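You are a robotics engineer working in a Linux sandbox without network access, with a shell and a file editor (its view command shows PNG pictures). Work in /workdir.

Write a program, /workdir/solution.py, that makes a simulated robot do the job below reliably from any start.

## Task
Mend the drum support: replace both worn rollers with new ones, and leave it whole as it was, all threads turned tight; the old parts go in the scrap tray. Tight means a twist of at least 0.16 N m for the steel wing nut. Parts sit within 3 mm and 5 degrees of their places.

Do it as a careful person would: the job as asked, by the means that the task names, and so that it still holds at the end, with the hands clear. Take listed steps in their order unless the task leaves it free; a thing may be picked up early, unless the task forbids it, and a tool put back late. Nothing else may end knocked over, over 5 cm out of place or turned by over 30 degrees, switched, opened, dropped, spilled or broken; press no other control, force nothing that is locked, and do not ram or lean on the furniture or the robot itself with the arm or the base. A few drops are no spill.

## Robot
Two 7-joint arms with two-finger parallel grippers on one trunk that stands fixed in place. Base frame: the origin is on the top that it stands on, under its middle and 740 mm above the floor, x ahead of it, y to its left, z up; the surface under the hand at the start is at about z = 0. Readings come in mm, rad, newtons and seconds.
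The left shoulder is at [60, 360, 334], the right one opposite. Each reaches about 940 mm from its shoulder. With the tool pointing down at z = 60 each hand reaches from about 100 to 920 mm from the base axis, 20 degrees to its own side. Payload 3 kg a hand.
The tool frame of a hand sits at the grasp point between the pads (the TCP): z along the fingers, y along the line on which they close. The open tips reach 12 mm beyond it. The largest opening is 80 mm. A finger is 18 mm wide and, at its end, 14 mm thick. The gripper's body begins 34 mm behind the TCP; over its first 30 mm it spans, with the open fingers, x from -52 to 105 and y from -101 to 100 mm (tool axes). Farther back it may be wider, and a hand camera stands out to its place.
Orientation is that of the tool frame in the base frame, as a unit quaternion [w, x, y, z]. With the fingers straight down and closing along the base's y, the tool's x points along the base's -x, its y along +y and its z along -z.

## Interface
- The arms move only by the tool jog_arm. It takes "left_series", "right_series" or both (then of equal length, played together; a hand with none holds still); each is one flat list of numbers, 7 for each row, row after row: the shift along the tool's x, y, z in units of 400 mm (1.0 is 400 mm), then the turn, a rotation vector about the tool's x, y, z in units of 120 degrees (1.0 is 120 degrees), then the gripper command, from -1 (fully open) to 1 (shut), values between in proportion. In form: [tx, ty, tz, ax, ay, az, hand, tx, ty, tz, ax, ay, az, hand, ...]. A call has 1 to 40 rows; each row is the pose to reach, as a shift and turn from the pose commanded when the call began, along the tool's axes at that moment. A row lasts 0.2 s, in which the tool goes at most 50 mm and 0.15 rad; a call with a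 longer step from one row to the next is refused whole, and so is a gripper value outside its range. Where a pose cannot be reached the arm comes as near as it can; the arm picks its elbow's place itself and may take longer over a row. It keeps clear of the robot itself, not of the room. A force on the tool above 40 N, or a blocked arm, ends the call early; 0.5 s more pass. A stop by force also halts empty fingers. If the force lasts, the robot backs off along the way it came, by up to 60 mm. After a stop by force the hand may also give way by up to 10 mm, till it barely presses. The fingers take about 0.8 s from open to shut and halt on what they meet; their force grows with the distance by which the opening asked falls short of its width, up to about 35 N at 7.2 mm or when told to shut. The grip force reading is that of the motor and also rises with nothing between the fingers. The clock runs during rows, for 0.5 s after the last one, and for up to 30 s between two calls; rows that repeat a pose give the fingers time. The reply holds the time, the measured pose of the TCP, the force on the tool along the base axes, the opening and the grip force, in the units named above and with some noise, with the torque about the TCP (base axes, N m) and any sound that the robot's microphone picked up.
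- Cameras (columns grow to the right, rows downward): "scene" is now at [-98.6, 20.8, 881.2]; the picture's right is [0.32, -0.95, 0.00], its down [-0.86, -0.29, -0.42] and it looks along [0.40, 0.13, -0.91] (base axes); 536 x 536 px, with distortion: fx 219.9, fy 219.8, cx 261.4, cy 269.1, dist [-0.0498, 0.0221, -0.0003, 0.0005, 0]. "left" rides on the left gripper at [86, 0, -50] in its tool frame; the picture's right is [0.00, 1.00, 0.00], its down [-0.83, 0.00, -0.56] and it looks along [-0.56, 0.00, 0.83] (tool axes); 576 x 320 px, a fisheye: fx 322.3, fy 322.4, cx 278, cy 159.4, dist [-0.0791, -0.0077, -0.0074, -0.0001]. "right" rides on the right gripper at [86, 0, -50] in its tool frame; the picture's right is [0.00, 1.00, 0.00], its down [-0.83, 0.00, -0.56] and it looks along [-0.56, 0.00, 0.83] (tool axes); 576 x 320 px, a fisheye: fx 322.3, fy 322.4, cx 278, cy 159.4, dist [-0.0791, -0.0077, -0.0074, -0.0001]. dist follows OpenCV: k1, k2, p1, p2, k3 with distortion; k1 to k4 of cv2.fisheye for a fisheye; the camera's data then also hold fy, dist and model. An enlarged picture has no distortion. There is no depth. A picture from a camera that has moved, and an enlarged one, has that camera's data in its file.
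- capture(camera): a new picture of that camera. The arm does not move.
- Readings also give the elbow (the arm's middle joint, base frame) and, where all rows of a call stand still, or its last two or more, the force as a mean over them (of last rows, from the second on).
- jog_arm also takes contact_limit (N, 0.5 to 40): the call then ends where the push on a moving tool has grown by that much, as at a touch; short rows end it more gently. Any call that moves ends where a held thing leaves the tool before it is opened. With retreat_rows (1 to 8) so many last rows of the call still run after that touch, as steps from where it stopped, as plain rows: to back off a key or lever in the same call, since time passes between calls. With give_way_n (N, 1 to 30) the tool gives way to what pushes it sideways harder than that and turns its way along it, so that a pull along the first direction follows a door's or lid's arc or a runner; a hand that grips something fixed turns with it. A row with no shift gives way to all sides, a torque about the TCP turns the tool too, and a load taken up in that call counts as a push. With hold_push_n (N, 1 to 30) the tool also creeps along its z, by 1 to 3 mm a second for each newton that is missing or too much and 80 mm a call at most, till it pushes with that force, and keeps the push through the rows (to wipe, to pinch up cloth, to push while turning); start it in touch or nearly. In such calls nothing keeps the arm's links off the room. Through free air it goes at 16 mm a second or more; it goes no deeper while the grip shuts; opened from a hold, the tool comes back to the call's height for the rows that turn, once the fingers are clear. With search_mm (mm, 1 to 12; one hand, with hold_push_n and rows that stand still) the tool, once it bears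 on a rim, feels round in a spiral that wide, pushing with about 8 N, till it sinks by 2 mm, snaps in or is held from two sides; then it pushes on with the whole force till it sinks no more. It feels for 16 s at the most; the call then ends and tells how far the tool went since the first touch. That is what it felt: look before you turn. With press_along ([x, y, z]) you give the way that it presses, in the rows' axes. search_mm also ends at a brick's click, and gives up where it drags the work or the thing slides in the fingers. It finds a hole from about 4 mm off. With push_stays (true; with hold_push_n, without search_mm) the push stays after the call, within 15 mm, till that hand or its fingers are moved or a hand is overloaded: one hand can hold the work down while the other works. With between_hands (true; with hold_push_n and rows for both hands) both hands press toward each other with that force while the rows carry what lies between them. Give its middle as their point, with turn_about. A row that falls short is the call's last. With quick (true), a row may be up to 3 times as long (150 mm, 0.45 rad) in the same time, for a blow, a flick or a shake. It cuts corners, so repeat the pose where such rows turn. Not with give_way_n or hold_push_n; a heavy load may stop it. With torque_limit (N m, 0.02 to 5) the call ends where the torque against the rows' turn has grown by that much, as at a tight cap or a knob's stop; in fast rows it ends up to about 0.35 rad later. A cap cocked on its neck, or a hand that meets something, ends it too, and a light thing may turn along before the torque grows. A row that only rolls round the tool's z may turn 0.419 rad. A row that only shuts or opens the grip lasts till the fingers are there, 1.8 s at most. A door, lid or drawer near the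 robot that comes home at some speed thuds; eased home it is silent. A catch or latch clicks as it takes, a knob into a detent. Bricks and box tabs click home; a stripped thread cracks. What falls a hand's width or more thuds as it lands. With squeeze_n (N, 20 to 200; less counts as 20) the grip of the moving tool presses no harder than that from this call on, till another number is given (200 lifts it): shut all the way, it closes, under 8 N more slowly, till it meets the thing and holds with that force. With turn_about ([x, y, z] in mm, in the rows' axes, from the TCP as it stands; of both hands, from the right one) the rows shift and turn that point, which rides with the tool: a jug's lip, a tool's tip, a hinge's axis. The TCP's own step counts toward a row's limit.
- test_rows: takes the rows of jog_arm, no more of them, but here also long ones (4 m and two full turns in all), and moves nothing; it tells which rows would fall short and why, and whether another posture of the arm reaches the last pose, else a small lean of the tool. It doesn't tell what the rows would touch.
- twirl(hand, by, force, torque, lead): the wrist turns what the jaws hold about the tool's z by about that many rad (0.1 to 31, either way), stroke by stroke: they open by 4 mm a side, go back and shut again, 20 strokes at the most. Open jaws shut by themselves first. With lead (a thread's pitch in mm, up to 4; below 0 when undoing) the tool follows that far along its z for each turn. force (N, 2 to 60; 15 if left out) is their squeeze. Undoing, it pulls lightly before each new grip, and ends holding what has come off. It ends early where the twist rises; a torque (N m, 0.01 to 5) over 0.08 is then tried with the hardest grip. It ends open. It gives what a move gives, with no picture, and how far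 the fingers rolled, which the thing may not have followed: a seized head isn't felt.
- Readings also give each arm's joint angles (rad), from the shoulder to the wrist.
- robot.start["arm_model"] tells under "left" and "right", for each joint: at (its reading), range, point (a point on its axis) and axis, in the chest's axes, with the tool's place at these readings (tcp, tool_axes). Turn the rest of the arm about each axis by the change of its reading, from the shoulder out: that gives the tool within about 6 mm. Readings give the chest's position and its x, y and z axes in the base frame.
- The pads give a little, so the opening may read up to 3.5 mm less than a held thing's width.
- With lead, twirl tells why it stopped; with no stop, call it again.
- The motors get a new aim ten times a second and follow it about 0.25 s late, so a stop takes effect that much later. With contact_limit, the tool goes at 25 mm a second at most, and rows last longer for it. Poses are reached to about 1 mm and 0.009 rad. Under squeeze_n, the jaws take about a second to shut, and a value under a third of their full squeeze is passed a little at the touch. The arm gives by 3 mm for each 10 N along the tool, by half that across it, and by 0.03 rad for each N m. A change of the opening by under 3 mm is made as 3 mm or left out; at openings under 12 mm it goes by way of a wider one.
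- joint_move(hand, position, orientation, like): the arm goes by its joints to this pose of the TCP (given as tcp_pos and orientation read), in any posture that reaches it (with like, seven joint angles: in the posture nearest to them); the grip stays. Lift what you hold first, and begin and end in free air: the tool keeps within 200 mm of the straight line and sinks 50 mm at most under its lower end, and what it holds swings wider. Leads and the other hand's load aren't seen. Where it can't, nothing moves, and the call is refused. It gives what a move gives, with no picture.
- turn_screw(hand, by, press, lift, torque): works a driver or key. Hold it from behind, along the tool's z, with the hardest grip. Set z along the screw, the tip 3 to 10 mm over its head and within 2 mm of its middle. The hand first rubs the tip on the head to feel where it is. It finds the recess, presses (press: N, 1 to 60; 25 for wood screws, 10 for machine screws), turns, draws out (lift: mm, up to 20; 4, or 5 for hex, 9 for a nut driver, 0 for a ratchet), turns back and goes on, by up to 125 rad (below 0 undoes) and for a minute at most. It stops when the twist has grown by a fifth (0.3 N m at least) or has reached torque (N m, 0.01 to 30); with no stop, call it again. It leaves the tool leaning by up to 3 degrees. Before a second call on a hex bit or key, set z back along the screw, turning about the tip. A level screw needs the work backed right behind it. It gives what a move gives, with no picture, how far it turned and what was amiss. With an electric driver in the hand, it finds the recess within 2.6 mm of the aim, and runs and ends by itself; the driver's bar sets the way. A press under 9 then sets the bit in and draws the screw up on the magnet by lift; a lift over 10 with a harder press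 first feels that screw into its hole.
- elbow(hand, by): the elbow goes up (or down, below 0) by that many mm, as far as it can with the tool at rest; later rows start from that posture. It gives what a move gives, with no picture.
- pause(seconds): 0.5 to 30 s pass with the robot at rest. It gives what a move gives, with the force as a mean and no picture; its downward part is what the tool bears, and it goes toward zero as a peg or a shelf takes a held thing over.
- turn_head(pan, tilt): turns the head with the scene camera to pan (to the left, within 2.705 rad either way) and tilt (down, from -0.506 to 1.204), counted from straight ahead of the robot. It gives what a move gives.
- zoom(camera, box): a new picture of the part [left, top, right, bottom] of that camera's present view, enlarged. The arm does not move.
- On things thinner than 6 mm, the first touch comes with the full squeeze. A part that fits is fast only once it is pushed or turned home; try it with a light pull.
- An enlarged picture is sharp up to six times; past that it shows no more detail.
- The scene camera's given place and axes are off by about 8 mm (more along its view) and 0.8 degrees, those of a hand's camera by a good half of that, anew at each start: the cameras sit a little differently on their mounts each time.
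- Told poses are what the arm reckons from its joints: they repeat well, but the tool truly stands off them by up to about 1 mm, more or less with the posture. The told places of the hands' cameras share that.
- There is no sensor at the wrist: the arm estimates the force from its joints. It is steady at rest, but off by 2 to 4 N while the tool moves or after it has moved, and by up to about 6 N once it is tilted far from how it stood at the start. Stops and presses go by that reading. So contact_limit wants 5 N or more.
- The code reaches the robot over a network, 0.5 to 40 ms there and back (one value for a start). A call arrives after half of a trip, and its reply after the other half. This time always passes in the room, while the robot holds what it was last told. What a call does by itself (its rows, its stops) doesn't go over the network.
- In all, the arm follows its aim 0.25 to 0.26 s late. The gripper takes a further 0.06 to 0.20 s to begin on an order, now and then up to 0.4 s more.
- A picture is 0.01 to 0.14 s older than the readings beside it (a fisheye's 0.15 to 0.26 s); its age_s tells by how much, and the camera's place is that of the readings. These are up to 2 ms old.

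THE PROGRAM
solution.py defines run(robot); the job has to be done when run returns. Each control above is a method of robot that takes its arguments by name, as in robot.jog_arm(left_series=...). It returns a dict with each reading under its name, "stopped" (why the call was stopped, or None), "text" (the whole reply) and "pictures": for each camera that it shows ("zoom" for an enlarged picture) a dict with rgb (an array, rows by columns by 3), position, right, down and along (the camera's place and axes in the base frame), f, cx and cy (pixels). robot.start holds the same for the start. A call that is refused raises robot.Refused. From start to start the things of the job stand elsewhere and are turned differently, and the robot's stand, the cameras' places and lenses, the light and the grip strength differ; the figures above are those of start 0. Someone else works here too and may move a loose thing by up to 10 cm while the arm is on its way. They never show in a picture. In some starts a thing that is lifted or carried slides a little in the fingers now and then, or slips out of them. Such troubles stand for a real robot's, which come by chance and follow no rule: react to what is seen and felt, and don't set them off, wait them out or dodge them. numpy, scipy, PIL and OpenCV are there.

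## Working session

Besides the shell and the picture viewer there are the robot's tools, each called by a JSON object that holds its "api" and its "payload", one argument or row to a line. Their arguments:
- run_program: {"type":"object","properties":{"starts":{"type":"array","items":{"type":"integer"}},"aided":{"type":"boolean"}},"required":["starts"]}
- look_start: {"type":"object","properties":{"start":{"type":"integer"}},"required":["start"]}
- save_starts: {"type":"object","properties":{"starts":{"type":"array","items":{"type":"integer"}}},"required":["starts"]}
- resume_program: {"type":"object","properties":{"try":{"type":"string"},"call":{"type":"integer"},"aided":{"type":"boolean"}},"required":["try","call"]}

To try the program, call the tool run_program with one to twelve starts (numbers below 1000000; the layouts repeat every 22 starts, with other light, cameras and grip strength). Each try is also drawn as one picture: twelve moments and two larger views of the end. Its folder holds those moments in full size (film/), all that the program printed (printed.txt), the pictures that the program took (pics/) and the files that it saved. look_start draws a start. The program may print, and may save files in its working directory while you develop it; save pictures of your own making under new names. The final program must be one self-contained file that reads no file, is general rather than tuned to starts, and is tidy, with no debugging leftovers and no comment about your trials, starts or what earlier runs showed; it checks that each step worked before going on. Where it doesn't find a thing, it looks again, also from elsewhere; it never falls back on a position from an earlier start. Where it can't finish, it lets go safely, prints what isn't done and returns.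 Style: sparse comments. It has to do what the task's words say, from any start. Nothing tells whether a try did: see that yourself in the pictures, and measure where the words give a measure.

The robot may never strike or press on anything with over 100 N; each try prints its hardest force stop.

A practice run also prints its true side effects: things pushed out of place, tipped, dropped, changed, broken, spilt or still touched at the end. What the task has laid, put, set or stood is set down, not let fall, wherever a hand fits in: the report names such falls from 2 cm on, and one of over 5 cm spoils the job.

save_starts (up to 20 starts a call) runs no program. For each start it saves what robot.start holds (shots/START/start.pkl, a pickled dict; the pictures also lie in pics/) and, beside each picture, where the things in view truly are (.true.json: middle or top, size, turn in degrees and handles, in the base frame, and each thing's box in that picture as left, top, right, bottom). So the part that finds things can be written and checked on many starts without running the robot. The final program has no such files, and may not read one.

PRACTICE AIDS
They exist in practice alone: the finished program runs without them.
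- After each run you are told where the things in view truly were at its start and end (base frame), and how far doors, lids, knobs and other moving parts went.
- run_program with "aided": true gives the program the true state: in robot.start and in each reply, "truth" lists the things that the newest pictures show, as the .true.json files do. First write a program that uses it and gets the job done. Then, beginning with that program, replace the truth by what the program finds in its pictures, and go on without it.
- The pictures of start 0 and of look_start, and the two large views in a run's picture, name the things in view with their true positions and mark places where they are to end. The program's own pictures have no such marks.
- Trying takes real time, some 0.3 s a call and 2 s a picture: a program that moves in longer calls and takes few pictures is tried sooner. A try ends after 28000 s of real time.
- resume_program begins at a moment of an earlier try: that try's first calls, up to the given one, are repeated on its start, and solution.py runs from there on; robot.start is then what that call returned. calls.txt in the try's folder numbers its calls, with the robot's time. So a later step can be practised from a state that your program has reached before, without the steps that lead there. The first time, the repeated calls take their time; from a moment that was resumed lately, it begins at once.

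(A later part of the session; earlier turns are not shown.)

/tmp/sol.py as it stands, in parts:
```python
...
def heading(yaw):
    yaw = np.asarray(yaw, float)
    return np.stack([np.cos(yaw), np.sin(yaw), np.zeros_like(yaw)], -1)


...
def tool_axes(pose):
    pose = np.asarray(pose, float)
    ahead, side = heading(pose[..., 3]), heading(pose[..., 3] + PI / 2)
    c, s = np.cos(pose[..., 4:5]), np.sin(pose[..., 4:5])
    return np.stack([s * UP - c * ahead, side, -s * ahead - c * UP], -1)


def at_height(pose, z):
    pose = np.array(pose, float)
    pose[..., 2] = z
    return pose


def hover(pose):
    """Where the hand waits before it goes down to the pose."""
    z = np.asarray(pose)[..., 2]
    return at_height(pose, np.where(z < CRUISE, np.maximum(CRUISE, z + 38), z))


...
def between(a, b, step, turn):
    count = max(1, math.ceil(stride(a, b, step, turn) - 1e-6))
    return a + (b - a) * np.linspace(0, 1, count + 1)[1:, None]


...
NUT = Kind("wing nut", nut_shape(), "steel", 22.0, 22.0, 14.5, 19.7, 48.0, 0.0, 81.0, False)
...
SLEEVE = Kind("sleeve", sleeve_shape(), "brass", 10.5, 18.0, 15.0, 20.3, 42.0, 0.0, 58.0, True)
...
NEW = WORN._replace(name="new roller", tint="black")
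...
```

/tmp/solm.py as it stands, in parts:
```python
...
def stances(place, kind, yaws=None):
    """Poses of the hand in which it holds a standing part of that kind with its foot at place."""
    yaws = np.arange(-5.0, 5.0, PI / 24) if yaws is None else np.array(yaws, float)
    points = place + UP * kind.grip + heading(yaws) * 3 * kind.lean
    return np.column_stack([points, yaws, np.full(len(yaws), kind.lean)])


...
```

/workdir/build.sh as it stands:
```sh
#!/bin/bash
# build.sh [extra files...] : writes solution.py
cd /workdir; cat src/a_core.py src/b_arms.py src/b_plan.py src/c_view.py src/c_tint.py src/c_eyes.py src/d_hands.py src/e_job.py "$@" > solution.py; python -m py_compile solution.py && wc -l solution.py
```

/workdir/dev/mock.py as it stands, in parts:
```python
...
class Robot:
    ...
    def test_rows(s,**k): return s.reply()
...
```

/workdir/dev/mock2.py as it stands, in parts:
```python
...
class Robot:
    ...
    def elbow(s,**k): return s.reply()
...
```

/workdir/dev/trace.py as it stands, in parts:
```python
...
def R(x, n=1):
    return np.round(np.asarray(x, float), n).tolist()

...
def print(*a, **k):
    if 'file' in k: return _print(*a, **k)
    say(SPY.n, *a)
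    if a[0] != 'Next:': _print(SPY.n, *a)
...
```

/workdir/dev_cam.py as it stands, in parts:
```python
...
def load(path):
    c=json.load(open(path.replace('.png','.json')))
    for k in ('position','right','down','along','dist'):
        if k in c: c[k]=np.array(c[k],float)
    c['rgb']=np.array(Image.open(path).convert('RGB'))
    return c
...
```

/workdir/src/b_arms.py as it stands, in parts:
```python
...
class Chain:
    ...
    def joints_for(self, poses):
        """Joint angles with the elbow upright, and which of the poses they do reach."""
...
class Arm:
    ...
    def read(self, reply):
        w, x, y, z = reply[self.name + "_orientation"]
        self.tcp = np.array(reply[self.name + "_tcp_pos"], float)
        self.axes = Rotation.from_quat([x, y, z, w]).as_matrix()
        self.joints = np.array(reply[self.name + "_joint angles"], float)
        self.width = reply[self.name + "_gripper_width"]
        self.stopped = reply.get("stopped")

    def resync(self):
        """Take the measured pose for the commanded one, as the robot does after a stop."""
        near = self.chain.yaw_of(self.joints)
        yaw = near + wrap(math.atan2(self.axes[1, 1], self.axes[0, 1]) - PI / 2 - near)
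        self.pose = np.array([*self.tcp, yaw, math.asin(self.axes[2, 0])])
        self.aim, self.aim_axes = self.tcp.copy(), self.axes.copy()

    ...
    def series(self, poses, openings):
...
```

{"api": "run_program", "payload": {
  "starts": [247,251,227,212,213,233,232,34],
  "aided": true
}}

```text
start 247: the program ran to its end; ended at 947 s after 553 calls; force stops 0; side effects: none; picture: runs/044_start247/film.png
truly, at the start (base frame, mm): new roller middle [171.0, 253.0, 15.0], turned 57.0 degrees; spacer sleeve middle [407.0, 244.0, 67.0], turned -135.0 degrees; new roller middle [134.0, -14.0, 15.0], turned 23.0 degrees; spacer sleeve middle [279.0, 117.0, 67.0], turned -135.0 degrees; tie bar middle [343.0, 180.0, 86.0], turned -135.0 degrees; idler pulley middle [375.0, 148.0, 37.0], turned -135.0 degrees; steel wing nut middle [407.0, 244.0, 92.0], turned -135.0 degrees; steel wing nut middle [279.0, 117.0, 92.0], turned -135.0 degrees; pulley clip middle [375.0, 148.0, 52.0], turned -135.0 degrees; worn roller middle [407.0, 244.0, 43.0], turned -135.0 degrees; worn roller middle [279.0, 117.0, 43.0], turned -135.0 degrees; drum scrap top [583.0, 432.0, 4.0], turned -129.0 degrees; drum support leaflet middle [543.0, -1.0, 133.0], turned -133.0 degrees; scrap tray middle [583.0, 432.0, 18.0], turned -129.0 degrees
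truly, at the end (base frame, mm): new roller middle [279.0, 117.0, 43.0], turned 139.0 degrees; spacer sleeve middle [407.0, 244.0, 67.0], turned -120.0 degrees; new roller middle [407.0, 243.0, 43.0], turned 23.0 degrees; spacer sleeve middle [280.0, 116.0, 67.0], turned 179.0 degrees; tie bar middle [343.0, 179.0, 86.0], turned -135.0 degrees; idler pulley middle [375.0, 148.0, 37.0], turned -135.0 degrees; steel wing nut middle [407.0, 244.0, 92.0], turned -152.0 degrees; steel wing nut middle [279.0, 117.0, 92.0], turned -137.0 degrees; pulley clip middle [375.0, 148.0, 52.0], turned -135.0 degrees; worn roller middle [562.0, 403.0, 19.0], turned -74.0 degrees; worn roller middle [602.0, 454.0, 19.0], turned -72.0 degrees; drum scrap top [583.0, 433.0, 4.0], turned -129.0 degrees
551 The drum support is mended.

start 251: the program ran to its end; ended at 996 s after 563 calls; force stops 0; side effects: none; picture: runs/044_start251/film.png
truly, at the start (base frame, mm): new roller middle [161.0, 80.0, 15.0], turned -93.0 degrees; spacer sleeve middle [407.0, 244.0, 67.0], turned -135.0 degrees; new roller middle [137.0, -27.0, 15.0], turned -41.0 degrees; spacer sleeve middle [279.0, 117.0, 67.0], turned -135.0 degrees; tie bar middle [343.0, 180.0, 86.0], turned -135.0 degrees; idler pulley middle [375.0, 148.0, 37.0], turned -135.0 degrees; steel wing nut middle [407.0, 244.0, 92.0], turned -135.0 degrees; steel wing nut middle [279.0, 117.0, 92.0], turned -135.0 degrees; pulley clip middle [375.0, 148.0, 52.0], turned -135.0 degrees; worn roller middle [407.0, 244.0, 43.0], turned -135.0 degrees; worn roller middle [279.0, 117.0, 43.0], turned -135.0 degrees; drum scrap top [423.0, 441.0, 4.0], turned -114.0 degrees; drum support leaflet middle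 [580.0, 63.0, 133.0], turned -122.0 degrees; scrap tray middle [423.0, 441.0, 18.0], turned -114.0 degrees
truly, at the end (base frame, mm): new roller middle [406.0, 243.0, 43.0], turned -93.0 degrees; spacer sleeve middle [406.0, 243.0, 67.0], turned 166.0 degrees; new roller middle [280.0, 117.0, 43.0], turned -40.0 degrees; spacer sleeve middle [280.0, 117.0, 67.0], turned -144.0 degrees; tie bar middle [343.0, 181.0, 86.0], turned -135.0 degrees; idler pulley middle [375.0, 148.0, 37.0], turned -135.0 degrees; steel wing nut middle [407.0, 244.0, 92.0], turned 27.0 degrees; steel wing nut middle [279.0, 117.0, 92.0], turned -136.0 degrees; pulley clip middle [375.0, 148.0, 52.0], turned -135.0 degrees; worn roller middle [438.0, 473.0, 19.0], turned 163.0 degrees; worn roller middle [411.0, 413.0, 19.0], turned -61.0 degrees; drum scrap top [423.0, 441.0, 4.0], turned -114.0 degrees
561 The drum support is mended.

start 227: the program ran to its end; ended at 957 s after 560 calls; force stops 0; side effects: none; picture: runs/044_start227/film.png
truly, at the start (base frame, mm): new roller middle [185.0, -38.0, 15.0], turned -175.0 degrees; spacer sleeve middle [407.0, 244.0, 67.0], turned -135.0 degrees; new roller middle [133.0, 59.0, 15.0], turned 107.0 degrees; spacer sleeve middle [279.0, 117.0, 67.0], turned -135.0 degrees; tie bar middle [343.0, 180.0, 86.0], turned -135.0 degrees; idler pulley middle [375.0, 148.0, 37.0], turned -135.0 degrees; steel wing nut middle [407.0, 244.0, 92.0], turned -135.0 degrees; steel wing nut middle [279.0, 117.0, 92.0], turned -135.0 degrees; pulley clip middle [375.0, 148.0, 52.0], turned -135.0 degrees; worn roller middle [407.0, 244.0, 43.0], turned -135.0 degrees; worn roller middle [279.0, 117.0, 43.0],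 turned -135.0 degrees; drum scrap top [595.0, 331.0, 4.0], turned -133.0 degrees; drum support leaflet middle [601.0, 19.0, 133.0], turned -123.0 degrees; scrap tray middle [595.0, 331.0, 18.0], turned -133.0 degrees
truly, at the end (base frame, mm): new roller middle [407.0, 244.0, 43.0], turned -175.0 degrees; spacer sleeve middle [406.0, 243.0, 67.0], turned 159.0 degrees; new roller middle [279.0, 117.0, 43.0], turned 107.0 degrees; spacer sleeve middle [280.0, 117.0, 67.0], turned -151.0 degrees; tie bar middle [344.0, 181.0, 86.0], turned -135.0 degrees; idler pulley middle [375.0, 148.0, 37.0], turned -135.0 degrees; steel wing nut middle [407.0, 244.0, 92.0], turned -136.0 degrees; steel wing nut middle [279.0, 117.0, 92.0], turned -136.0 degrees; pulley clip middle [375.0, 148.0, 52.0], turned -135.0 degrees; worn roller middle [573.0, 304.0, 19.0], turned -103.0 degrees; worn roller middle [617.0, 353.0, 19.0], turned 140.0 degrees; drum scrap top [596.0, 331.0, 4.0], turned -133.0 degrees
558 The drum support is mended.

start 212: the program ran to its end; ended at 702 s after 500 calls; force stops 0; side effects: none; picture: runs/044_start212/film.png
truly, at the start (base frame, mm): new roller middle [173.0, 204.0, 15.0], turned -4.0 degrees; spacer sleeve middle [315.0, 360.0, 67.0], turned -90.0 degrees; new roller middle [405.0, -191.0, 15.0], turned 85.0 degrees; tie bar middle [315.0, 270.0, 86.0], turned -90.0 degrees; idler pulley middle [360.0, 270.0, 37.0], turned -90.0 degrees; steel wing nut middle [315.0, 360.0, 92.0], turned -90.0 degrees; steel wing nut middle [315.0, 180.0, 92.0], turned -90.0 degrees; pulley clip middle [360.0, 270.0, 52.0], turned -90.0 degrees; worn roller middle [315.0, 360.0, 43.0], turned -90.0 degrees; worn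 roller middle [315.0, 180.0, 43.0], turned -90.0 degrees; drum scrap top [437.0, 561.0, 4.0], turned -81.0 degrees; drum support leaflet middle [609.0, 195.0, 133.0], turned -97.0 degrees; scrap tray middle [437.0, 561.0, 18.0], turned -81.0 degrees
truly, at the end (base frame, mm): new roller middle [315.0, 180.0, 43.0], turned 109.0 degrees; spacer sleeve middle [232.0, 337.0, 9.0], turned -22.0 degrees; new roller middle [315.0, 361.0, 43.0], turned 32.0 degrees; spacer sleeve middle [104.0, 129.0, 9.0], turned -128.0 degrees; tie bar middle [280.0, -64.0, 10.0], turned -90.0 degrees; idler pulley middle [360.0, 270.0, 37.0], turned -90.0 degrees; steel wing nut middle [202.0, 95.0, 11.0], turned -45.0 degrees; steel wing nut middle [215.0, 272.0, 11.0], turned 172.0 degrees; pulley clip middle [360.0, 270.0, 52.0], turned -90.0 degrees; worn roller middle [444.0, 524.0, 19.0], turned -50.0 degrees; worn roller middle [434.0, 590.0, 19.0], turned 123.0 degrees; drum scrap top [437.0, 561.0, 4.0], turned -81.0 degrees
289 Setback: the worn roller is not where it was
426 Setback: the right arm finds no way to its next place
432 Setback: the right arm finds no way to its next place
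438 Setback: the right arm finds no way to its next place
444 Setback: the right arm finds no way to its next place
450 Setback: the right arm finds no way to its next place
456 Setback: the right arm finds no way to its next place
462 Setback: the right arm finds no way to its next place
468 Setback: the right arm finds no way to its next place
474 Setback: the right arm finds no way to its next place
480 Setback: the right arm finds no way to its next place
486 Setback: the right arm finds no way to its next place
492 Setback: the right arm finds no way to its next place
498 Setback: the right arm finds no way to its next place
498 Stopped: too much has gone wrong.
498 Not done: fit the sleeve; fit the sleeve; fit the tie bar; fit the wing nut; fit the wing nut; check the work

start 213: the program ran to its end; ended at 941 s after 537 calls; force stops 0; side effects: none; picture: runs/044_start213/film.png
truly, at the start (base frame, mm): new roller middle [147.0, 19.0, 15.0], turned -137.0 degrees; spacer sleeve middle [407.0, 244.0, 67.0], turned -135.0 degrees; new roller middle [187.0, 236.0, 15.0], turned 124.0 degrees; spacer sleeve middle [279.0, 117.0, 67.0], turned -135.0 degrees; tie bar middle [343.0, 180.0, 86.0], turned -135.0 degrees; idler pulley middle [375.0, 148.0, 37.0], turned -135.0 degrees; steel wing nut middle [407.0, 244.0, 92.0], turned -135.0 degrees; steel wing nut middle [279.0, 117.0, 92.0], turned -135.0 degrees; pulley clip middle [375.0, 148.0, 52.0], turned -135.0 degrees; worn roller middle [407.0, 244.0, 43.0], turned -135.0 degrees; worn roller middle [279.0, 117.0, 43.0], turned -135.0 degrees; drum scrap top [578.0, 401.0, 4.0], turned -126.0 degrees; drum support leaflet middle [582.0, 46.0, 133.0], turned -119.0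 degrees
truly, at the end (base frame, mm): new roller middle [407.0, 244.0, 43.0], turned -137.0 degrees; spacer sleeve middle [406.0, 245.0, 67.0], turned -148.0 degrees; new roller middle [279.0, 117.0, 43.0], turned 124.0 degrees; tie bar middle [343.0, 181.0, 86.0], turned -135.0 degrees; idler pulley middle [375.0, 148.0, 37.0], turned -135.0 degrees; steel wing nut middle [407.0, 244.0, 92.0], turned -136.0 degrees; steel wing nut middle [279.0, 117.0, 92.0], turned -136.0 degrees; pulley clip middle [375.0, 148.0, 52.0], turned -135.0 degrees; worn roller middle [557.0, 372.0, 19.0], turned -115.0 degrees; worn roller middle [595.0, 424.0, 19.0], turned 175.0 degrees; drum scrap top [579.0, 401.0, 4.0], turned -126.0 degrees
535 The drum support is mended.

start 233: the program ran to its end; ended at 992 s after 571 calls; force stops 0; side effects: none; picture: runs/044_start233/film.png
truly, at the start (base frame, mm): new roller middle [342.0, -96.0, 15.0], turned 53.0 degrees; spacer sleeve middle [407.0, 244.0, 67.0], turned -135.0 degrees; new roller middle [154.0, 195.0, 15.0], turned 143.0 degrees; spacer sleeve middle [279.0, 117.0, 67.0], turned -135.0 degrees; tie bar middle [343.0, 180.0, 86.0], turned -135.0 degrees; idler pulley middle [375.0, 148.0, 37.0], turned -135.0 degrees; steel wing nut middle [407.0, 244.0, 92.0], turned -135.0 degrees; steel wing nut middle [279.0, 117.0, 92.0], turned -135.0 degrees; pulley clip middle [375.0, 148.0, 52.0], turned -135.0 degrees; worn roller middle [407.0, 244.0, 43.0], turned -135.0 degrees; worn roller middle [279.0, 117.0, 43.0], turned -135.0 degrees; drum scrap top [471.0, 416.0, 4.0], turned -142.0 degrees; drum support leaflet middle [628.0, -4.0, 133.0], turned -129.0 degrees; scrap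 tray middle [471.0, 416.0, 18.0], turned -142.0 degrees
truly, at the end (base frame, mm): new roller middle [280.0, 117.0, 43.0], turned 60.0 degrees; spacer sleeve middle [406.0, 244.0, 67.0], turned -180.0 degrees; new roller middle [407.0, 243.0, 43.0], turned 143.0 degrees; spacer sleeve middle [279.0, 117.0, 67.0], turned -112.0 degrees; tie bar middle [343.0, 181.0, 86.0], turned -135.0 degrees; idler pulley middle [375.0, 148.0, 37.0], turned -135.0 degrees; steel wing nut middle [407.0, 244.0, 92.0], turned 44.0 degrees; steel wing nut middle [279.0, 117.0, 92.0], turned -152.0 degrees; pulley clip middle [375.0, 148.0, 52.0], turned -135.0 degrees; worn roller middle [443.0, 393.0, 19.0], turned -9.0 degrees; worn roller middle [495.0, 435.0, 19.0], turned 174.0 degrees; drum scrap top [471.0, 416.0, 4.0], turned -142.0 degrees
286 Setback: the worn roller is not where it was
569 The drum support is mended.

start 232: the program ran to its end; ended at 1198 s after 711 calls; force stops 1, the hardest at 40 N; side effects: none; picture: runs/044_start232/film.png
truly, at the start (base frame, mm): new roller middle [616.0, -498.0, 15.0], turned -113.0 degrees; spacer sleeve middle [322.0, -159.0, 67.0], turned -45.0 degrees; new roller middle [462.0, -113.0, 15.0], turned -83.0 degrees; spacer sleeve middle [449.0, -286.0, 67.0], turned -45.0 degrees; tie bar middle [385.0, -223.0, 86.0], turned -45.0 degrees; idler pulley middle [417.0, -191.0, 37.0], turned -45.0 degrees; steel wing nut middle [322.0, -159.0, 92.0], turned -45.0 degrees; steel wing nut middle [449.0, -286.0, 92.0], turned -45.0 degrees; pulley clip middle [417.0, -191.0, 52.0], turned -45.0 degrees; worn roller middle [322.0, -159.0, 43.0], turned -45.0 degrees; worn roller middle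 [449.0, -286.0, 43.0], turned -45.0 degrees; drum scrap top [129.0, -141.0, 4.0], turned -76.0 degrees; drum support leaflet middle [600.0, 2.0, 133.0], turned -46.0 degrees
truly, at the end (base frame, mm): new roller middle [322.0, -159.0, 43.0], turned -112.0 degrees; spacer sleeve middle [322.0, -159.0, 67.0], turned -67.0 degrees; new roller middle [449.0, -287.0, 43.0], turned -83.0 degrees; spacer sleeve middle [449.0, -286.0, 67.0], turned 36.0 degrees; tie bar middle [385.0, -222.0, 86.0], turned -45.0 degrees; idler pulley middle [417.0, -191.0, 37.0], turned -45.0 degrees; steel wing nut middle [322.0, -159.0, 92.0], turned 134.0 degrees; steel wing nut middle [449.0, -286.0, 92.0], turned 134.0 degrees; pulley clip middle [417.0, -191.0, 52.0], turned -45.0 degrees; worn roller middle [138.0, -176.0, 19.0], turned -123.0 degrees; worn roller middle [122.0, -112.0, 19.0], turned -17.0 degrees; drum scrap top [129.0, -141.0, 4.0], turned -76.0 degrees
267 Setback: the worn roller is slipping out of the right hand
298 Setback: the worn roller does not come up: stopped in row 4 (right hand): the force on the tool passed its limit at 40 N (the readings are from after the stop); the commanded pose is now the measured one
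367 Setback: the worn roller is slipping out of the left hand
580 Setback: the wing nut slipped out of the right hand
709 The drum support is mended.

start 34: the program ran to its end; ended at 987 s after 587 calls; force stops 0; side effects: none; picture: runs/044_start34/film.png
truly, at the start (base frame, mm): new roller middle [616.0, -498.0, 15.0], turned -113.0 degrees; spacer sleeve middle [322.0, -159.0, 67.0], turned -45.0 degrees; new roller middle [462.0, -113.0, 15.0], turned -83.0 degrees; spacer sleeve middle [449.0, -286.0, 67.0], turned -45.0 degrees; tie bar middle [385.0, -223.0, 86.0], turned -45.0 degrees; idler pulley middle [417.0, -191.0, 37.0], turned -45.0 degrees; steel wing nut middle [322.0, -159.0, 92.0], turned -45.0 degrees; steel wing nut middle [449.0, -286.0, 92.0], turned -45.0 degrees; pulley clip middle [417.0, -191.0, 52.0], turned -45.0 degrees; worn roller middle [322.0, -159.0, 43.0], turned -45.0 degrees; worn roller middle [449.0, -286.0, 43.0], turned -45.0 degrees; drum scrap top [129.0, -141.0, 4.0], turned -76.0 degrees; drum support leaflet middle [600.0, 2.0, 133.0], turned -46.0 degrees
truly, at the end (base frame, mm): new roller middle [449.0, -287.0, 43.0], turned -113.0 degrees; spacer sleeve middle [322.0, -159.0, 67.0], turned -69.0 degrees; new roller middle [322.0, -159.0, 43.0], turned -84.0 degrees; spacer sleeve middle [449.0, -286.0, 67.0], turned 6.0 degrees; tie bar middle [386.0, -222.0, 86.0], turned -45.0 degrees; idler pulley middle [417.0, -191.0, 37.0], turned -45.0 degrees; steel wing nut middle [322.0, -159.0, 92.0], turned 134.0 degrees; steel wing nut middle [449.0, -286.0, 92.0], turned -46.0 degrees; pulley clip middle [417.0, -191.0, 52.0], turned -45.0 degrees; worn roller middle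 [138.0, -175.0, 19.0], turned -138.0 degrees; worn roller middle [122.0, -108.0, 19.0], turned -3.0 degrees; drum scrap top [129.0, -141.0, 4.0], turned -76.0 degrees
584 The drum support is mended.
```

```bash
cd /workdir; python dev/rep.py 044 | cut -c1-190 | awk '!(/test 4[3-9]/)' ; sed -n '/^39[0-9] Next/,$p' runs/044_start212/trace.txt | head -30 | cut -c1-260
```

```text
== runs/044_start34 {'cal': 0.71, 'tray': 0.64, 'spot': 0.55, 'held': 0.5, 'whole': 0.47} 
    lower 357 51.7
== runs/044_start212 {'cal': 0.64, 'tray': 0.56, 'spot': 0.66, 'held': 0.62} 
    test 10 right hand would fall short: row 4, 5 (row 4: the arm would meet the other arm; short by 18.0 mm and 0.0 rad; no clear posture reaches the last pose from here;
    test 11 right hand would fall short: row 4, 5 (row 4: the arm would meet the other arm; short by 18.0 mm and 0.0 rad; no clear posture reaches the last pose from here;
    test 120 right hand would fall short: row 2 (row 2: the arm would meet the robot's body; short by 94.0 mm and 0.0 rad; no clear posture reaches the last pose from here;
    test 121 right hand would fall short: row 3 (row 3: the arm would meet the robot's body; short by 94.0 mm and 0.0 rad; no clear posture reaches the last pose from here;
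    test 193 right hand would fall short: row 3 (row 3: the arm would meet the robot's body; short by 93.0 mm and 0.0 rad; no clear posture reaches the last pose from here;
    test 194 right hand would fall short: row 3 (row 3: the arm would meet the robot's body; short by 93.0 mm and 0.0 rad; no clear posture reaches the last pose from here;
    spot 289 False 0.03 0.0 [151.1, -0.0, 15.0] tilt 0 err [35.1, -81.0, 0.0] true tilt 0
    289 Setback: the worn roller is not where it was
    290 Next: find the worn roller
    inspect 315 True [115.4, 80.3, 15.0] tilt 0 err [-0.6, -0.7, 0.0] true tilt 0 post None
    lower 397 52.2
    test 421 right hand would fall short: row 3, 4 (row 3: the arm would meet the other arm; short by 72.0 mm and 0.82 rad; another posture of the arm reaches the last pose)
    test 422 right hand would fall short: row 3, 4 (row 3: the arm would meet the other arm; short by 37.0 mm and 0.401 rad; another posture of the arm reaches the last pose
    test 423 right hand would fall short: row 2, 3 (row 2: the arm would meet the other arm; short by 17.0 mm and 0.105 rad; no clear posture reaches the last pose from here
    test 424 right hand would fall short: row 2, 3 (row 2: the arm would meet the other arm; short by 20.0 mm and 0.087 rad; no clear posture reaches the last pose from here
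    test 425 right hand would fall short: row 2, 3, 4, 5 (row 2: the arm would meet the other arm; short by 7.0 mm and 0.122 rad; another posture of the arm reaches the last
    test 426 right hand would fall short: row 2, 3, 4, 5 (row 2: the arm would meet the other arm; short by 35.0 mm and 0.384 rad; another posture of the arm reaches the las
    426 Setback: the right arm finds no way to its next place
    test 427 right hand would fall short: row 4, 5 (row 4: the arm would meet the other arm; short by 48.0 mm and 0.506 rad; another posture of the arm reaches the last pose
    test 428 right hand would fall short: row 3, 4 (row 3: the arm would meet the other arm; short by 36.0 mm and 0.349 rad; another posture of the arm reaches the last pose
    test 429 right hand would fall short: row 2, 3 (row 2: the arm would meet the other arm; short by 18.0 mm and 0.14 rad; no clear posture reaches the last pose from here;
    432 Setback: the right arm finds no way to its next place
    438 Setback: the right arm finds no way to its next place
    444 Setback: the right arm finds no way to its next place
    450 Setback: the right arm finds no way to its next place
    456 Setback: the right arm finds no way to its next place
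    462 Setback: the right arm finds no way to its next place
    468 Setback: the right arm finds no way to its next place
    474 Setback: the right arm finds no way to its next place
    480 Setback: the right arm finds no way to its next place
    486 Setback: the right arm finds no way to its next place
    492 Setback: the right arm finds no way to its next place
    498 Setback: the right arm finds no way to its next place
    498 Stopped: too much has gone wrong.
    498 Not done: fit the sleeve; fit the sleeve; fit the tie bar; fit the wing nut; fit the wing nut; check the work
== runs/044_start213 {'cal': 0.69, 'tray': 0.53, 'spot': 0.5, 'held': 0.44, 'whole': 0.57} 
== runs/044_start227 {'cal': 0.72, 'tray': 0.56, 'spot': 0.55, 'held': 0.48, 'whole': 0.6} 
    lower 339 52.9
    lower 362 22.5
    lower 389 5.4
== runs/044_start232 {'cal': 0.7, 'tray': 0.64, 'spot': 0.54, 'held': 0.5, 'whole': 0.56} 
    lower 125 2.1
    lower 243 2.5
    stop 267 stopped in row 6 (right hand): the held thing left the tool; the commanded pose is now the measured one
    267 Setback: the worn roller is slipping out of the right hand
    lower 268 79.2
    271 Next: find the worn roller
    inspect 292 True [448.8, -286.9, 43.0] tilt 0 err [-0.2, -0.9, 0.0] true tilt 0 post 1
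    stop 298 stopped in row 4 (right hand): the force on the tool passed its limit at 40 N (the readings are from after the stop); the commanded pose is now the me
    298 Setback: the worn roller does not come up: stopped in row 4 (right hand): the force on the tool passed its limit at 40 N (the readings are from after the stop); the c
    lower 299 51.7
    302 Next: find the worn roller
    inspect 321 True [448.5, -286.3, 42.9] tilt 0 err [-0.5, -0.3, -0.1] true tilt 0 post 1
    stop 367 stopped in row 5 (left hand): the held thing left the tool; the commanded pose is now the measured one
    367 Setback: the worn roller is slipping out of the left hand
    368 Next: find the worn roller
    inspect 393 True [334.2, -16.3, 15.0] tilt 0 err [-0.8, -0.3, 0.0] true tilt 0 post None
    stop 580 stopped in row 6 (right hand): the held thing left the tool; the commanded pose is now the measured one
    580 Setback: the wing nut slipped out of the right hand
    581 Next: find the wing nut
    inspect 599 True [522.2, -429.2, 10.1] tilt 90 err [0.2, -0.2, 0.1] true tilt 90 post None
    599 Next: stand the wing nut on the table
    lower 613 13.8
    inspect 626 True [458.4, -431.4, 11.0] tilt 0 err [-0.6, -0.4, -0.0] true tilt 0 post None
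== runs/044_start233 {'cal': 0.67, 'tray': 0.57, 'spot': 0.56, 'held': 0.43, 'whole': 0.51} 
    spot 286 False 0.09 0.0 [232.3, -143.6, 15.0] tilt 0 err [-62.7, 5.4, 0.0] true tilt 0
    286 Setback: the worn roller is not where it was
    287 Next: find the worn roller
    inspect 309 True [293.2, -148.5, 15.0] tilt 0 err [-1.8, 0.5, 0.0] true tilt 0 post None
    lower 500 7.3
== runs/044_start247 {'cal': 0.69, 'tray': 0.6, 'spot': 0.46, 'held': 0.47, 'whole': 0.53} 
    lower 321 52.2
    lower 416 6.0
== runs/044_start251 {'cal': 0.7, 'tray': 0.52, 'spot': 0.55, 'held': 0.47, 'whole': 0.55} 
    lower 322 51.6
    lower 363 21.9
    lower 426 6.5
```

View /workdir/runs/044_start212/film.png

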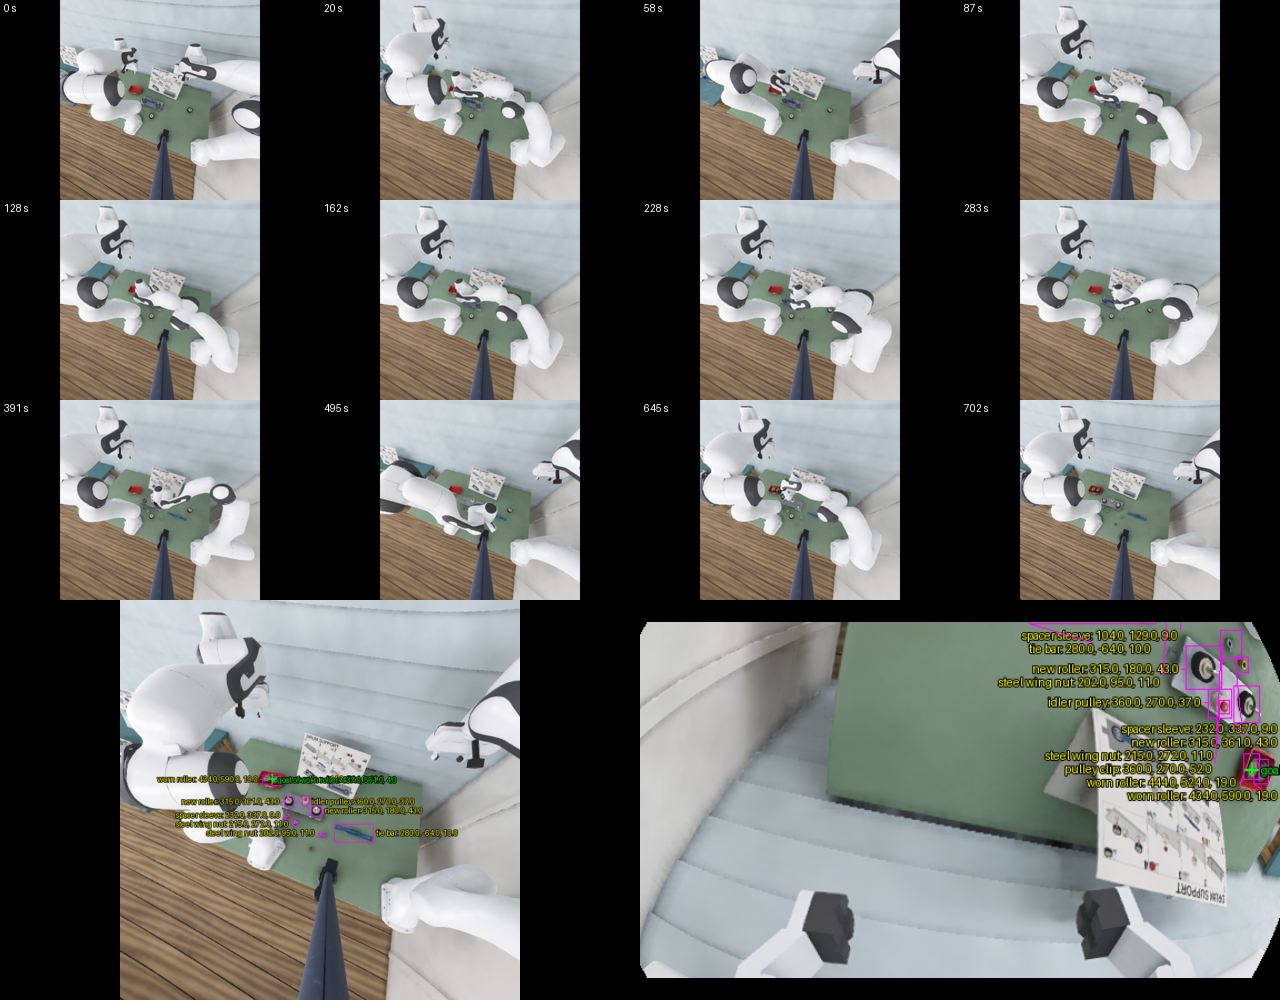

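```bash
cd /workdir && grep -n -B6 -A22 "is slipping out of the right" runs/044_start232/trace.txt | cut -c1-150; grep -E "closed|Next" runs/044_start212/trace.txt | cut -c1-110 | head -50; python - <<'E'
import json,glob
for p in sorted(glob.glob('/workdir/runs/044_start212/pics/*.json'))[:1]: print(json.load(open(p)).keys())
E
ls runs/044_start212/film; sed -n 1,60p dev/mock2.py
```

```text
42-246 Next: take off the worn roller
43-  closed 251 right [320.34, -158.11, 51.0, 2.33, 0.66] 57.4
44-  lower 257 0.2
45-260 Next: take off the worn roller
46-  closed 266 right [448.17, -284.95, 51.0, 2.07, 0.66] 55.9
47-  stop 267 stopped in row 6 (right hand): the held thing left the tool; the commanded pose is now the measured one
48:267 Setback: the worn roller is slipping out of the right hand
49-  lower 268 79.2
50-271 Next: find the worn roller
51-  examine 282 3 [433.0, -296.0, 35.0] credit 1.37 [449.0, -287.0, 42.0] tilt 0
52-  examine 282 3 [465.0, -314.0, 35.0] credit 1.35 [449.0, -287.0, 42.0] tilt 0
53-  examine 282 3 [433.0, -253.0, 35.0] credit 1.29 [449.0, -287.0, 42.0] tilt 0
54-  examine 282 2 [195.0, -144.0, 20.0] credit 0.13 [198.0, -126.0, 28.0] tilt 48
55-  examine 282 2 [195.0, -235.0, 20.0] credit 0.11 [169.0, -220.0, 18.0] tilt 44
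56-  examine 292 3 [449.0, -287.0, 42.0] credit 1.81 [449.0, -287.0, 43.0] tilt 0
57-  inspect 292 True [448.8, -286.9, 43.0] tilt 0 err [-0.2, -0.9, 0.0] true tilt 0 post 1
58-292 Next: take off the worn roller
59-  closed 297 right [447.21, -286.13, 51.02, 2.85, 0.66] 57.4
60-  stop 298 stopped in row 4 (right hand): the force on the tool passed its limit at 40 N (the readings are from after the stop); the commanded pose
61-298 Setback: the worn roller does not come up: stopped in row 4 (right hand): the force on the tool passed its limit at 40 N (the readings are from
62-  lower 299 51.7
63-302 Next: find the worn roller
64-  examine 311 3 [451.0, -271.0, 35.0] credit 1.29 [449.0, -286.0, 42.0] tilt 0
65-  examine 311 3 [443.0, -292.0, 77.0] credit 0.37 [450.0, -297.0, 62.0] tilt 46
66-  examine 311 3 [479.0, -292.0, 35.0] credit 1.29 [449.0, -287.0, 42.0] tilt 0
67-  examine 311 3 [415.0, -278.0, 35.0] credit 1.3 [449.0, -287.0, 42.0] tilt 0
68-  examine 311 3 [429.0, -179.0, 56.0] credit 0.02 [419.0, -193.0, 38.0] tilt 18
69-  examine 311 2 [147.0, -240.0, 20.0] credit 0.17 [136.0, -231.0, 20.0] tilt 46
70-  examine 321 3 [449.0, -286.0, 42.0] credit 1.8 [449.0, -286.0, 43.0] tilt 0
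54 Next: take off the wing nut
  closed 63 right [315.3, 359.78, 95.5, 1.96, 0.0] 19.6
130 Next: take off the wing nut
  closed 136 right [314.96, 179.78, 95.5, 1.96, 0.0] 19.6
203 Next: take off the tie bar
  closed 209 right [315.13, 269.78, 95.0, 1.57, 0.0] 5.8
219 Next: take off the sleeve
  closed 225 right [315.3, 359.78, 73.0, 1.54, 0.0] 20.2
235 Next: take off the sleeve
  closed 241 right [314.96, 179.78, 73.0, 2.72, 0.0] 18.9
251 Next: take off the worn roller
  closed 257 right [316.84, 358.53, 51.0, -0.68, 0.66] 56.4
266 Next: take off the worn roller
  closed 271 right [316.57, 180.95, 51.0, 0.63, 0.66] 57.0
280 Next: put the worn roller in the scrap tray
290 Next: find the worn roller
315 Next: put the worn roller in the scrap tray
  closed 326 left [116.46, 78.84, 23.0, -0.42, 0.66] 57.1
336 Next: put the worn roller in the scrap tray
  closed 345 left [167.36, -17.33, 23.0, -2.64, 0.0] 56.3
356 Next: put the worn roller in the scrap tray
  closed 365 left [376.15, 47.36, 23.0, -2.12, 0.0] 56.4
376 Next: fit the new roller
  closed 388 right [406.97, -190.51, 23.0, 0.24, 0.66] 56.1
403 Next: fit the new roller
  closed 411 right [173.57, 202.22, 23.0, -1.33, 0.66] 55.8
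420 Next: fit the sleeve
426 Next: fit the sleeve
432 Next: fit the sleeve
438 Next: fit the sleeve
444 Next: fit the sleeve
450 Next: fit the sleeve
456 Next: fit the sleeve
462 Next: fit the sleeve
468 Next: fit the sleeve
474 Next: fit the sleeve
480 Next: fit the sleeve
486 Next: fit the sleeve
492 Next: fit the sleeve
dict_keys(['position', 'right', 'down', 'along', 'f', 'cx', 'cy', 'fy', 'dist', 'model', 'age_s'])
00_0s.png
01_20s.png
02_58s.png
03_87s.png
04_128s.png
05_162s.png
06_228s.png
07_283s.png
08_391s.png
09_495s.png
10_645s.png
11_702s.png
"""Planner-only runs: python dev/mock2.py first count [drop chance] ; seeds <22 are the real layouts."""
import sys,os,json,pickle,time,math,io,contextlib,traceback,collections
os.environ['OMP_NUM_THREADS']=os.environ['OPENBLAS_NUM_THREADS']='1'
sys.path.insert(0,'/workdir/dev')
import numpy as np, types
from scipy.spatial.transform import Rotation as Rot
S=types.ModuleType('S')
src=''.join(open(f'/workdir/src/{n}.py').read() for n in ['a_core','b_arms','b_plan','c_view','c_tint','c_eyes','d_hands','e_job'])
open('/tmp/solm.py','w').write(src); exec(compile(src,'/tmp/solm.py','exec'),S.__dict__)
UP=S.UP
def real(n):
    T=json.load(open(f'/workdir/shots/{n}/pics/000_scene.true.json'))['things']
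    g=lambda name:[(np.array((t.get('centre') or t.get('top'))[:2]+[0.]),math.radians(t['yaw'])) for t in T if t['name']==name]
    return dict(support=g('tie bar')[0],tray=g('drum scrap')[0],leaflet=g('drum support leaflet')[0],new=[x[0] for x in g('new roller')])
_G={}
def hull(n):
    if n not in _G:
        st=pickle.load(open(f'/workdir/shots/{n}/start.pkl','rb')); v=S.View(st['pictures']['scene']); v.table=S.table_colour(v.rgb); _G[n]=S.table_top([v])
    return _G[n].copy()
def world(seed):
    rng=np.random.default_rng(seed); seed=seed%22 if seed>=1100 else seed; base=seed if seed<22 else int(rng.choice([0,1,4,6,12,14,21,17])); L=real(base); ground=hull(base)
    def make(L):
        c,y=L['leaflet']
        return S.Support(*L['support']),S.Tray(*L['tray']),S.Leaflet(c-96.5*S.heading(y+np.pi/2),y)
    if seed>=22:
        c0,y0=L['support']
        for _ in range(5000):
            c,y=c0+np.r_[rng.normal(size=2)*15,0],y0+rng.normal()*0.05
            def moved(p,o): return c+S.spin(y-o['support'][1])@(p-o['support'][0])+np.r_[rng.normal(size=2)*25,0]
            o=[real(rng.integers(22)) for _ in range(4)]
            L=dict(support=(c,y),tray=(moved(o[0]['tray'][0],o[0]),y+rng.normal()*0.4),leaflet=(moved(o[1]['leaflet'][0],o[1]),y+rng.normal()*0.18),new=[moved(o[2]['new'][0],o[2]),moved(o[3]['new'][1],o[3])])
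            if base in(12,21) or rng.random()<.15:
                L['tray']=(c-rng.uniform(230,330)*S.heading(y+rng.normal()*.3),y+rng.normal()*.4); L['new']=[c+rng.uniform(130,380)*S.heading(rng.uniform(-3.2,3.2)) for _ in 'ab']
            su,tr,le=make(L); tp=tr.centre+S.Tray.SHAPE.points@S.spin(tr.yaw).T; rp=[p+S.ring(29,15) for p in L['new']]; sp=su.centre+(S.outline(130,55,10)+(0,17,0))@S.spin(su.yaw).T
            cl=S.clearance; trunk=S.trunk_solids()
            edge=lambda P:min(ground[S.flat_distance(ground,p).argmin(),3]-S.flat_distance(ground,p).min() for p in P[::3])
            if cl([le.solid()],sp)>30 and cl(su.solids()+[le.solid()]+trunk,tp)>30 and all(cl(su.solids()+[le.solid(),S.prism(tr.centre,0,40,(88,58),tr.yaw)]+trunk,r)>30 for r in rp) and np.linalg.norm(L['new'][0]-L['new'][1])>100 and edge(tp)>20 and all(edge(r)>30 for r in rp) and max(np.linalg.norm(p) for p in L['new']+[tr.centre])<800: break
    su,tr,le=make(L)
    things=su.solids()+[S.prism(tr.centre,0,40,(88,58),tr.yaw),le.solid()]+[S.prism(p,0,30,radius=29) for p in L['new']]+S.trunk_solids()
    ground[:,2]=np.clip(S.clearance(things,(ground[:,:3]*(1,1,0)+3*UP)[:,None])-8,0,ground[:,3])
    return base,su,tr,le,L['new'],ground,rng
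class Robot:
    class Refused(Exception): pass
    def __init__(s,n):
        s.start=pickle.load(open(f'/workdir/shots/{n}/start.pkl','rb')); s.st={}; s.calls=0
        for h in ('left','right'):
            a=S.Arm(s,h); s.st[h]=dict(p=a.tcp,R=a.axes,w=80,hold=0,yaw=a.pose[3],chain=a.chain,q=a.joints)
    def reply(s,text=''):
        s.calls+=1; r=dict(stopped=None,text=text)
        for h,a in s.st.items():
            q=Rot.from_matrix(a['R']).as_quat(); r.update({h+'_tcp_pos':a['p'].copy(),h+'_orientation':[q[3],*q[:3]],h+'_gripper_width':a['w'],h+'_joint angles':a['q']})
        return r
    def elbow(s,**k): return s.reply()
    test_rows=elbow
    def jog_arm(s,**k):
        h='left' if 'left_series' in k else 'right'; a=s.st[h]; rows=np.array(k[h+'_series']).reshape(-1,7); assert len(rows)<=40
        p0,R0=a['p'].copy(),a['R'].copy()
        for r in rows:
            p=p0+R0@r[:3]*400; R=R0@Rot.from_rotvec(r[3:6]*2*np.pi/3).as_matrix(); w=40*(1-r[6])
            rv=Rot.from_matrix(a['R'].T@R).as_rotvec(); assert np.linalg.norm(p-a['p'])<=50 and (np.linalg.norm(rv)<=.15 or (abs(rv[2])<.419 and np.linalg.norm(rv[:2])<.02)),(p-a['p'],rv)
```

```bash
cd /workdir && grep -l "joint_move" dev/*.py; sed -n 410,424p runs/044_start212/calls.txt; grep -H "closed" runs/044_start247/trace.txt runs/039_start27/trace.txt runs/044_start213/trace.txt runs/040_start28/trace.txt| grep " 23.0" | cut -c1-120; python - <<'E'
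import pickle,numpy as np
st=pickle.load(open('/workdir/shots/212/start.pkl','rb'))
print(st['arm_model']['left']['range']); print(st['left_joint angles'],st['left_tcp_pos'])
E
```

```text
410 671.6 s jog_arm
411 673.2 s jog_arm
412 675.4 s jog_arm
413 675.4 s test_rows
414 679.8 s jog_arm
415 679.8 s zoom
416 681.1 s jog_arm
417 689.6 s jog_arm
418 690.7 s jog_arm
419 691.9 s jog_arm
420 692.8 s jog_arm
421 692.9 s test_rows
422 693.0 s test_rows
423 693.0 s test_rows
424 693.0 s test_rows
runs/044_start247/trace.txt:  closed 275 left [184.52, -145.11, 23.0, 0.24, 0.0] 57.5
runs/044_start247/trace.txt:  closed 294 left [489.43, 543.25, 23.0, -0.16, 0.0] 56.4
runs/044_start247/trace.txt:  closed 312 left [136.67, -15.11, 23.0, 0.24, 0.66] 56.4
runs/044_start247/trace.txt:  closed 337 right [173.53, 253.25, 23.0, -0.03, 0.66] 57.5
runs/039_start27/trace.txt:  closed 273 left [183.89, -128.22, 23.0, -0.03, 0.0] 55.8
runs/039_start27/trace.txt:  closed 292 left [696.64, 335.07, 23.0, -0.16, 0.0] 57.6
runs/039_start27/trace.txt:  closed 313 right [173.32, 252.9, 23.0, 0.11, 0.66] 56.6
runs/039_start27/trace.txt:  closed 333 left [136.83, -13.78, 23.0, 0.5, 0.66] 57.2
runs/044_start213/trace.txt:  closed 273 left [247.42, -143.25, 23.0, -1.86, 0.0] 57.4
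runs/044_start213/trace.txt:  closed 292 left [343.03, -223.79, 23.0, -1.6, 0.0] 55.9
runs/044_start213/trace.txt:  closed 310 left [147.82, 18.66, 23.0, -0.68, 0.66] 56.6
runs/044_start213/trace.txt:  closed 327 left [188.54, 236.31, 23.0, -0.42, 0.66] 57.4
runs/040_start28/trace.txt:  closed 274 left [200.64, -112.58, 23.0, -2.38, 0.0] 56.9
runs/040_start28/trace.txt:  closed 293 left [376.22, -160.67, 23.0, -1.73, 0.0] 57.2
runs/040_start28/trace.txt:  closed 312 left [262.84, 39.33, 23.0, -1.73, 0.66] 56.9
runs/040_start28/trace.txt:  closed 333 right [216.78, 219.2, 23.0, 0.89, 0.66] 56.9
[[-2.86234, 2.86234], [-1.72788, 1.72788], [-2.86234, 2.86234], [0.10472, 3.03687], [-2.86234, 2.86234], [-0.57596, 3.12414], [-3.64774, 2.07694]]
[-0.48, -0.482, 0.056, 2.492, 0.03, 1.131, -0.443] [423.2, 521.5, 355.7]
```

```bash
cd /workdir && cat > dev/e16.py <<'E'

def experiment(robot):
    import pickle
    st = robot.start
    print('keys', 'arm_model' in st)
    L, Rr = Arm(robot, 'left'), Arm(robot, 'right')
    print('left', R(L.pose, 2), R(L.joints, 2), 'right', R(Rr.pose, 2), R(Rr.joints, 2))
    def probe(tag):
        out = []
        for place, kind in (((232, 337, 0), SLEEVE), ((171, 253, 0), NEW), ((215, 272, 0), NUT), ((315, 360, 81), NUT), ((315, 360, 28), NEW)):
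            row = ''
            for yaw in np.arange(-1.5, 4.1, 0.5):
                pose = stances(np.array(place, float), kind, [yaw])[0]
                stops = [Rr.pose, at_height(np.r_[400, 150, 0, yaw, pose[4]], 250), hover(pose), pose]
                rows = np.vstack([between(a, b, 150, 1.0) for a, b in zip(stops, stops[1:])])
                t = robot._r.test_rows(**Rr.series(rows, 50))['text']
                row += '.' if 'fall short' not in t else 'O' if 'other arm' in t else 'x'
            out.append(row)
        print(tag, R(L.joints, 2), ' '.join(out))
    probe('as is')
    L.read(robot.elbow(hand='left', by=200)); probe('elbow')
    for az, dist in ((None, None), (0.5, 385), (1.0, 385), (1.4, 385), (0.1, 385), (0.8, 480)):
        pose = L.pose.copy() if az is None else np.r_[L.chain.shoulder[:2] + dist * heading(az)[:2], 500, az, 0]
        q = L.chain.joints_for(pose[None])[0][0]
        x, y, z, w = Rotation.from_matrix(tool_axes(pose)).as_quat()
        try:
            r = robot.joint_move(hand='left', position=pose[:3].tolist(), orientation=[w, x, y, z], like=q.tolist())
            L.read(r); L.resync(); print(r['text'][:200].replace('\n', ' '), R(q, 2))
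        except robot.Refused as e:
            print('refused', e)
        probe(f'jm {az} {dist}')
E
./build.sh dev/trace.py dev/e16.py
```

```text
2248 solution.py
```

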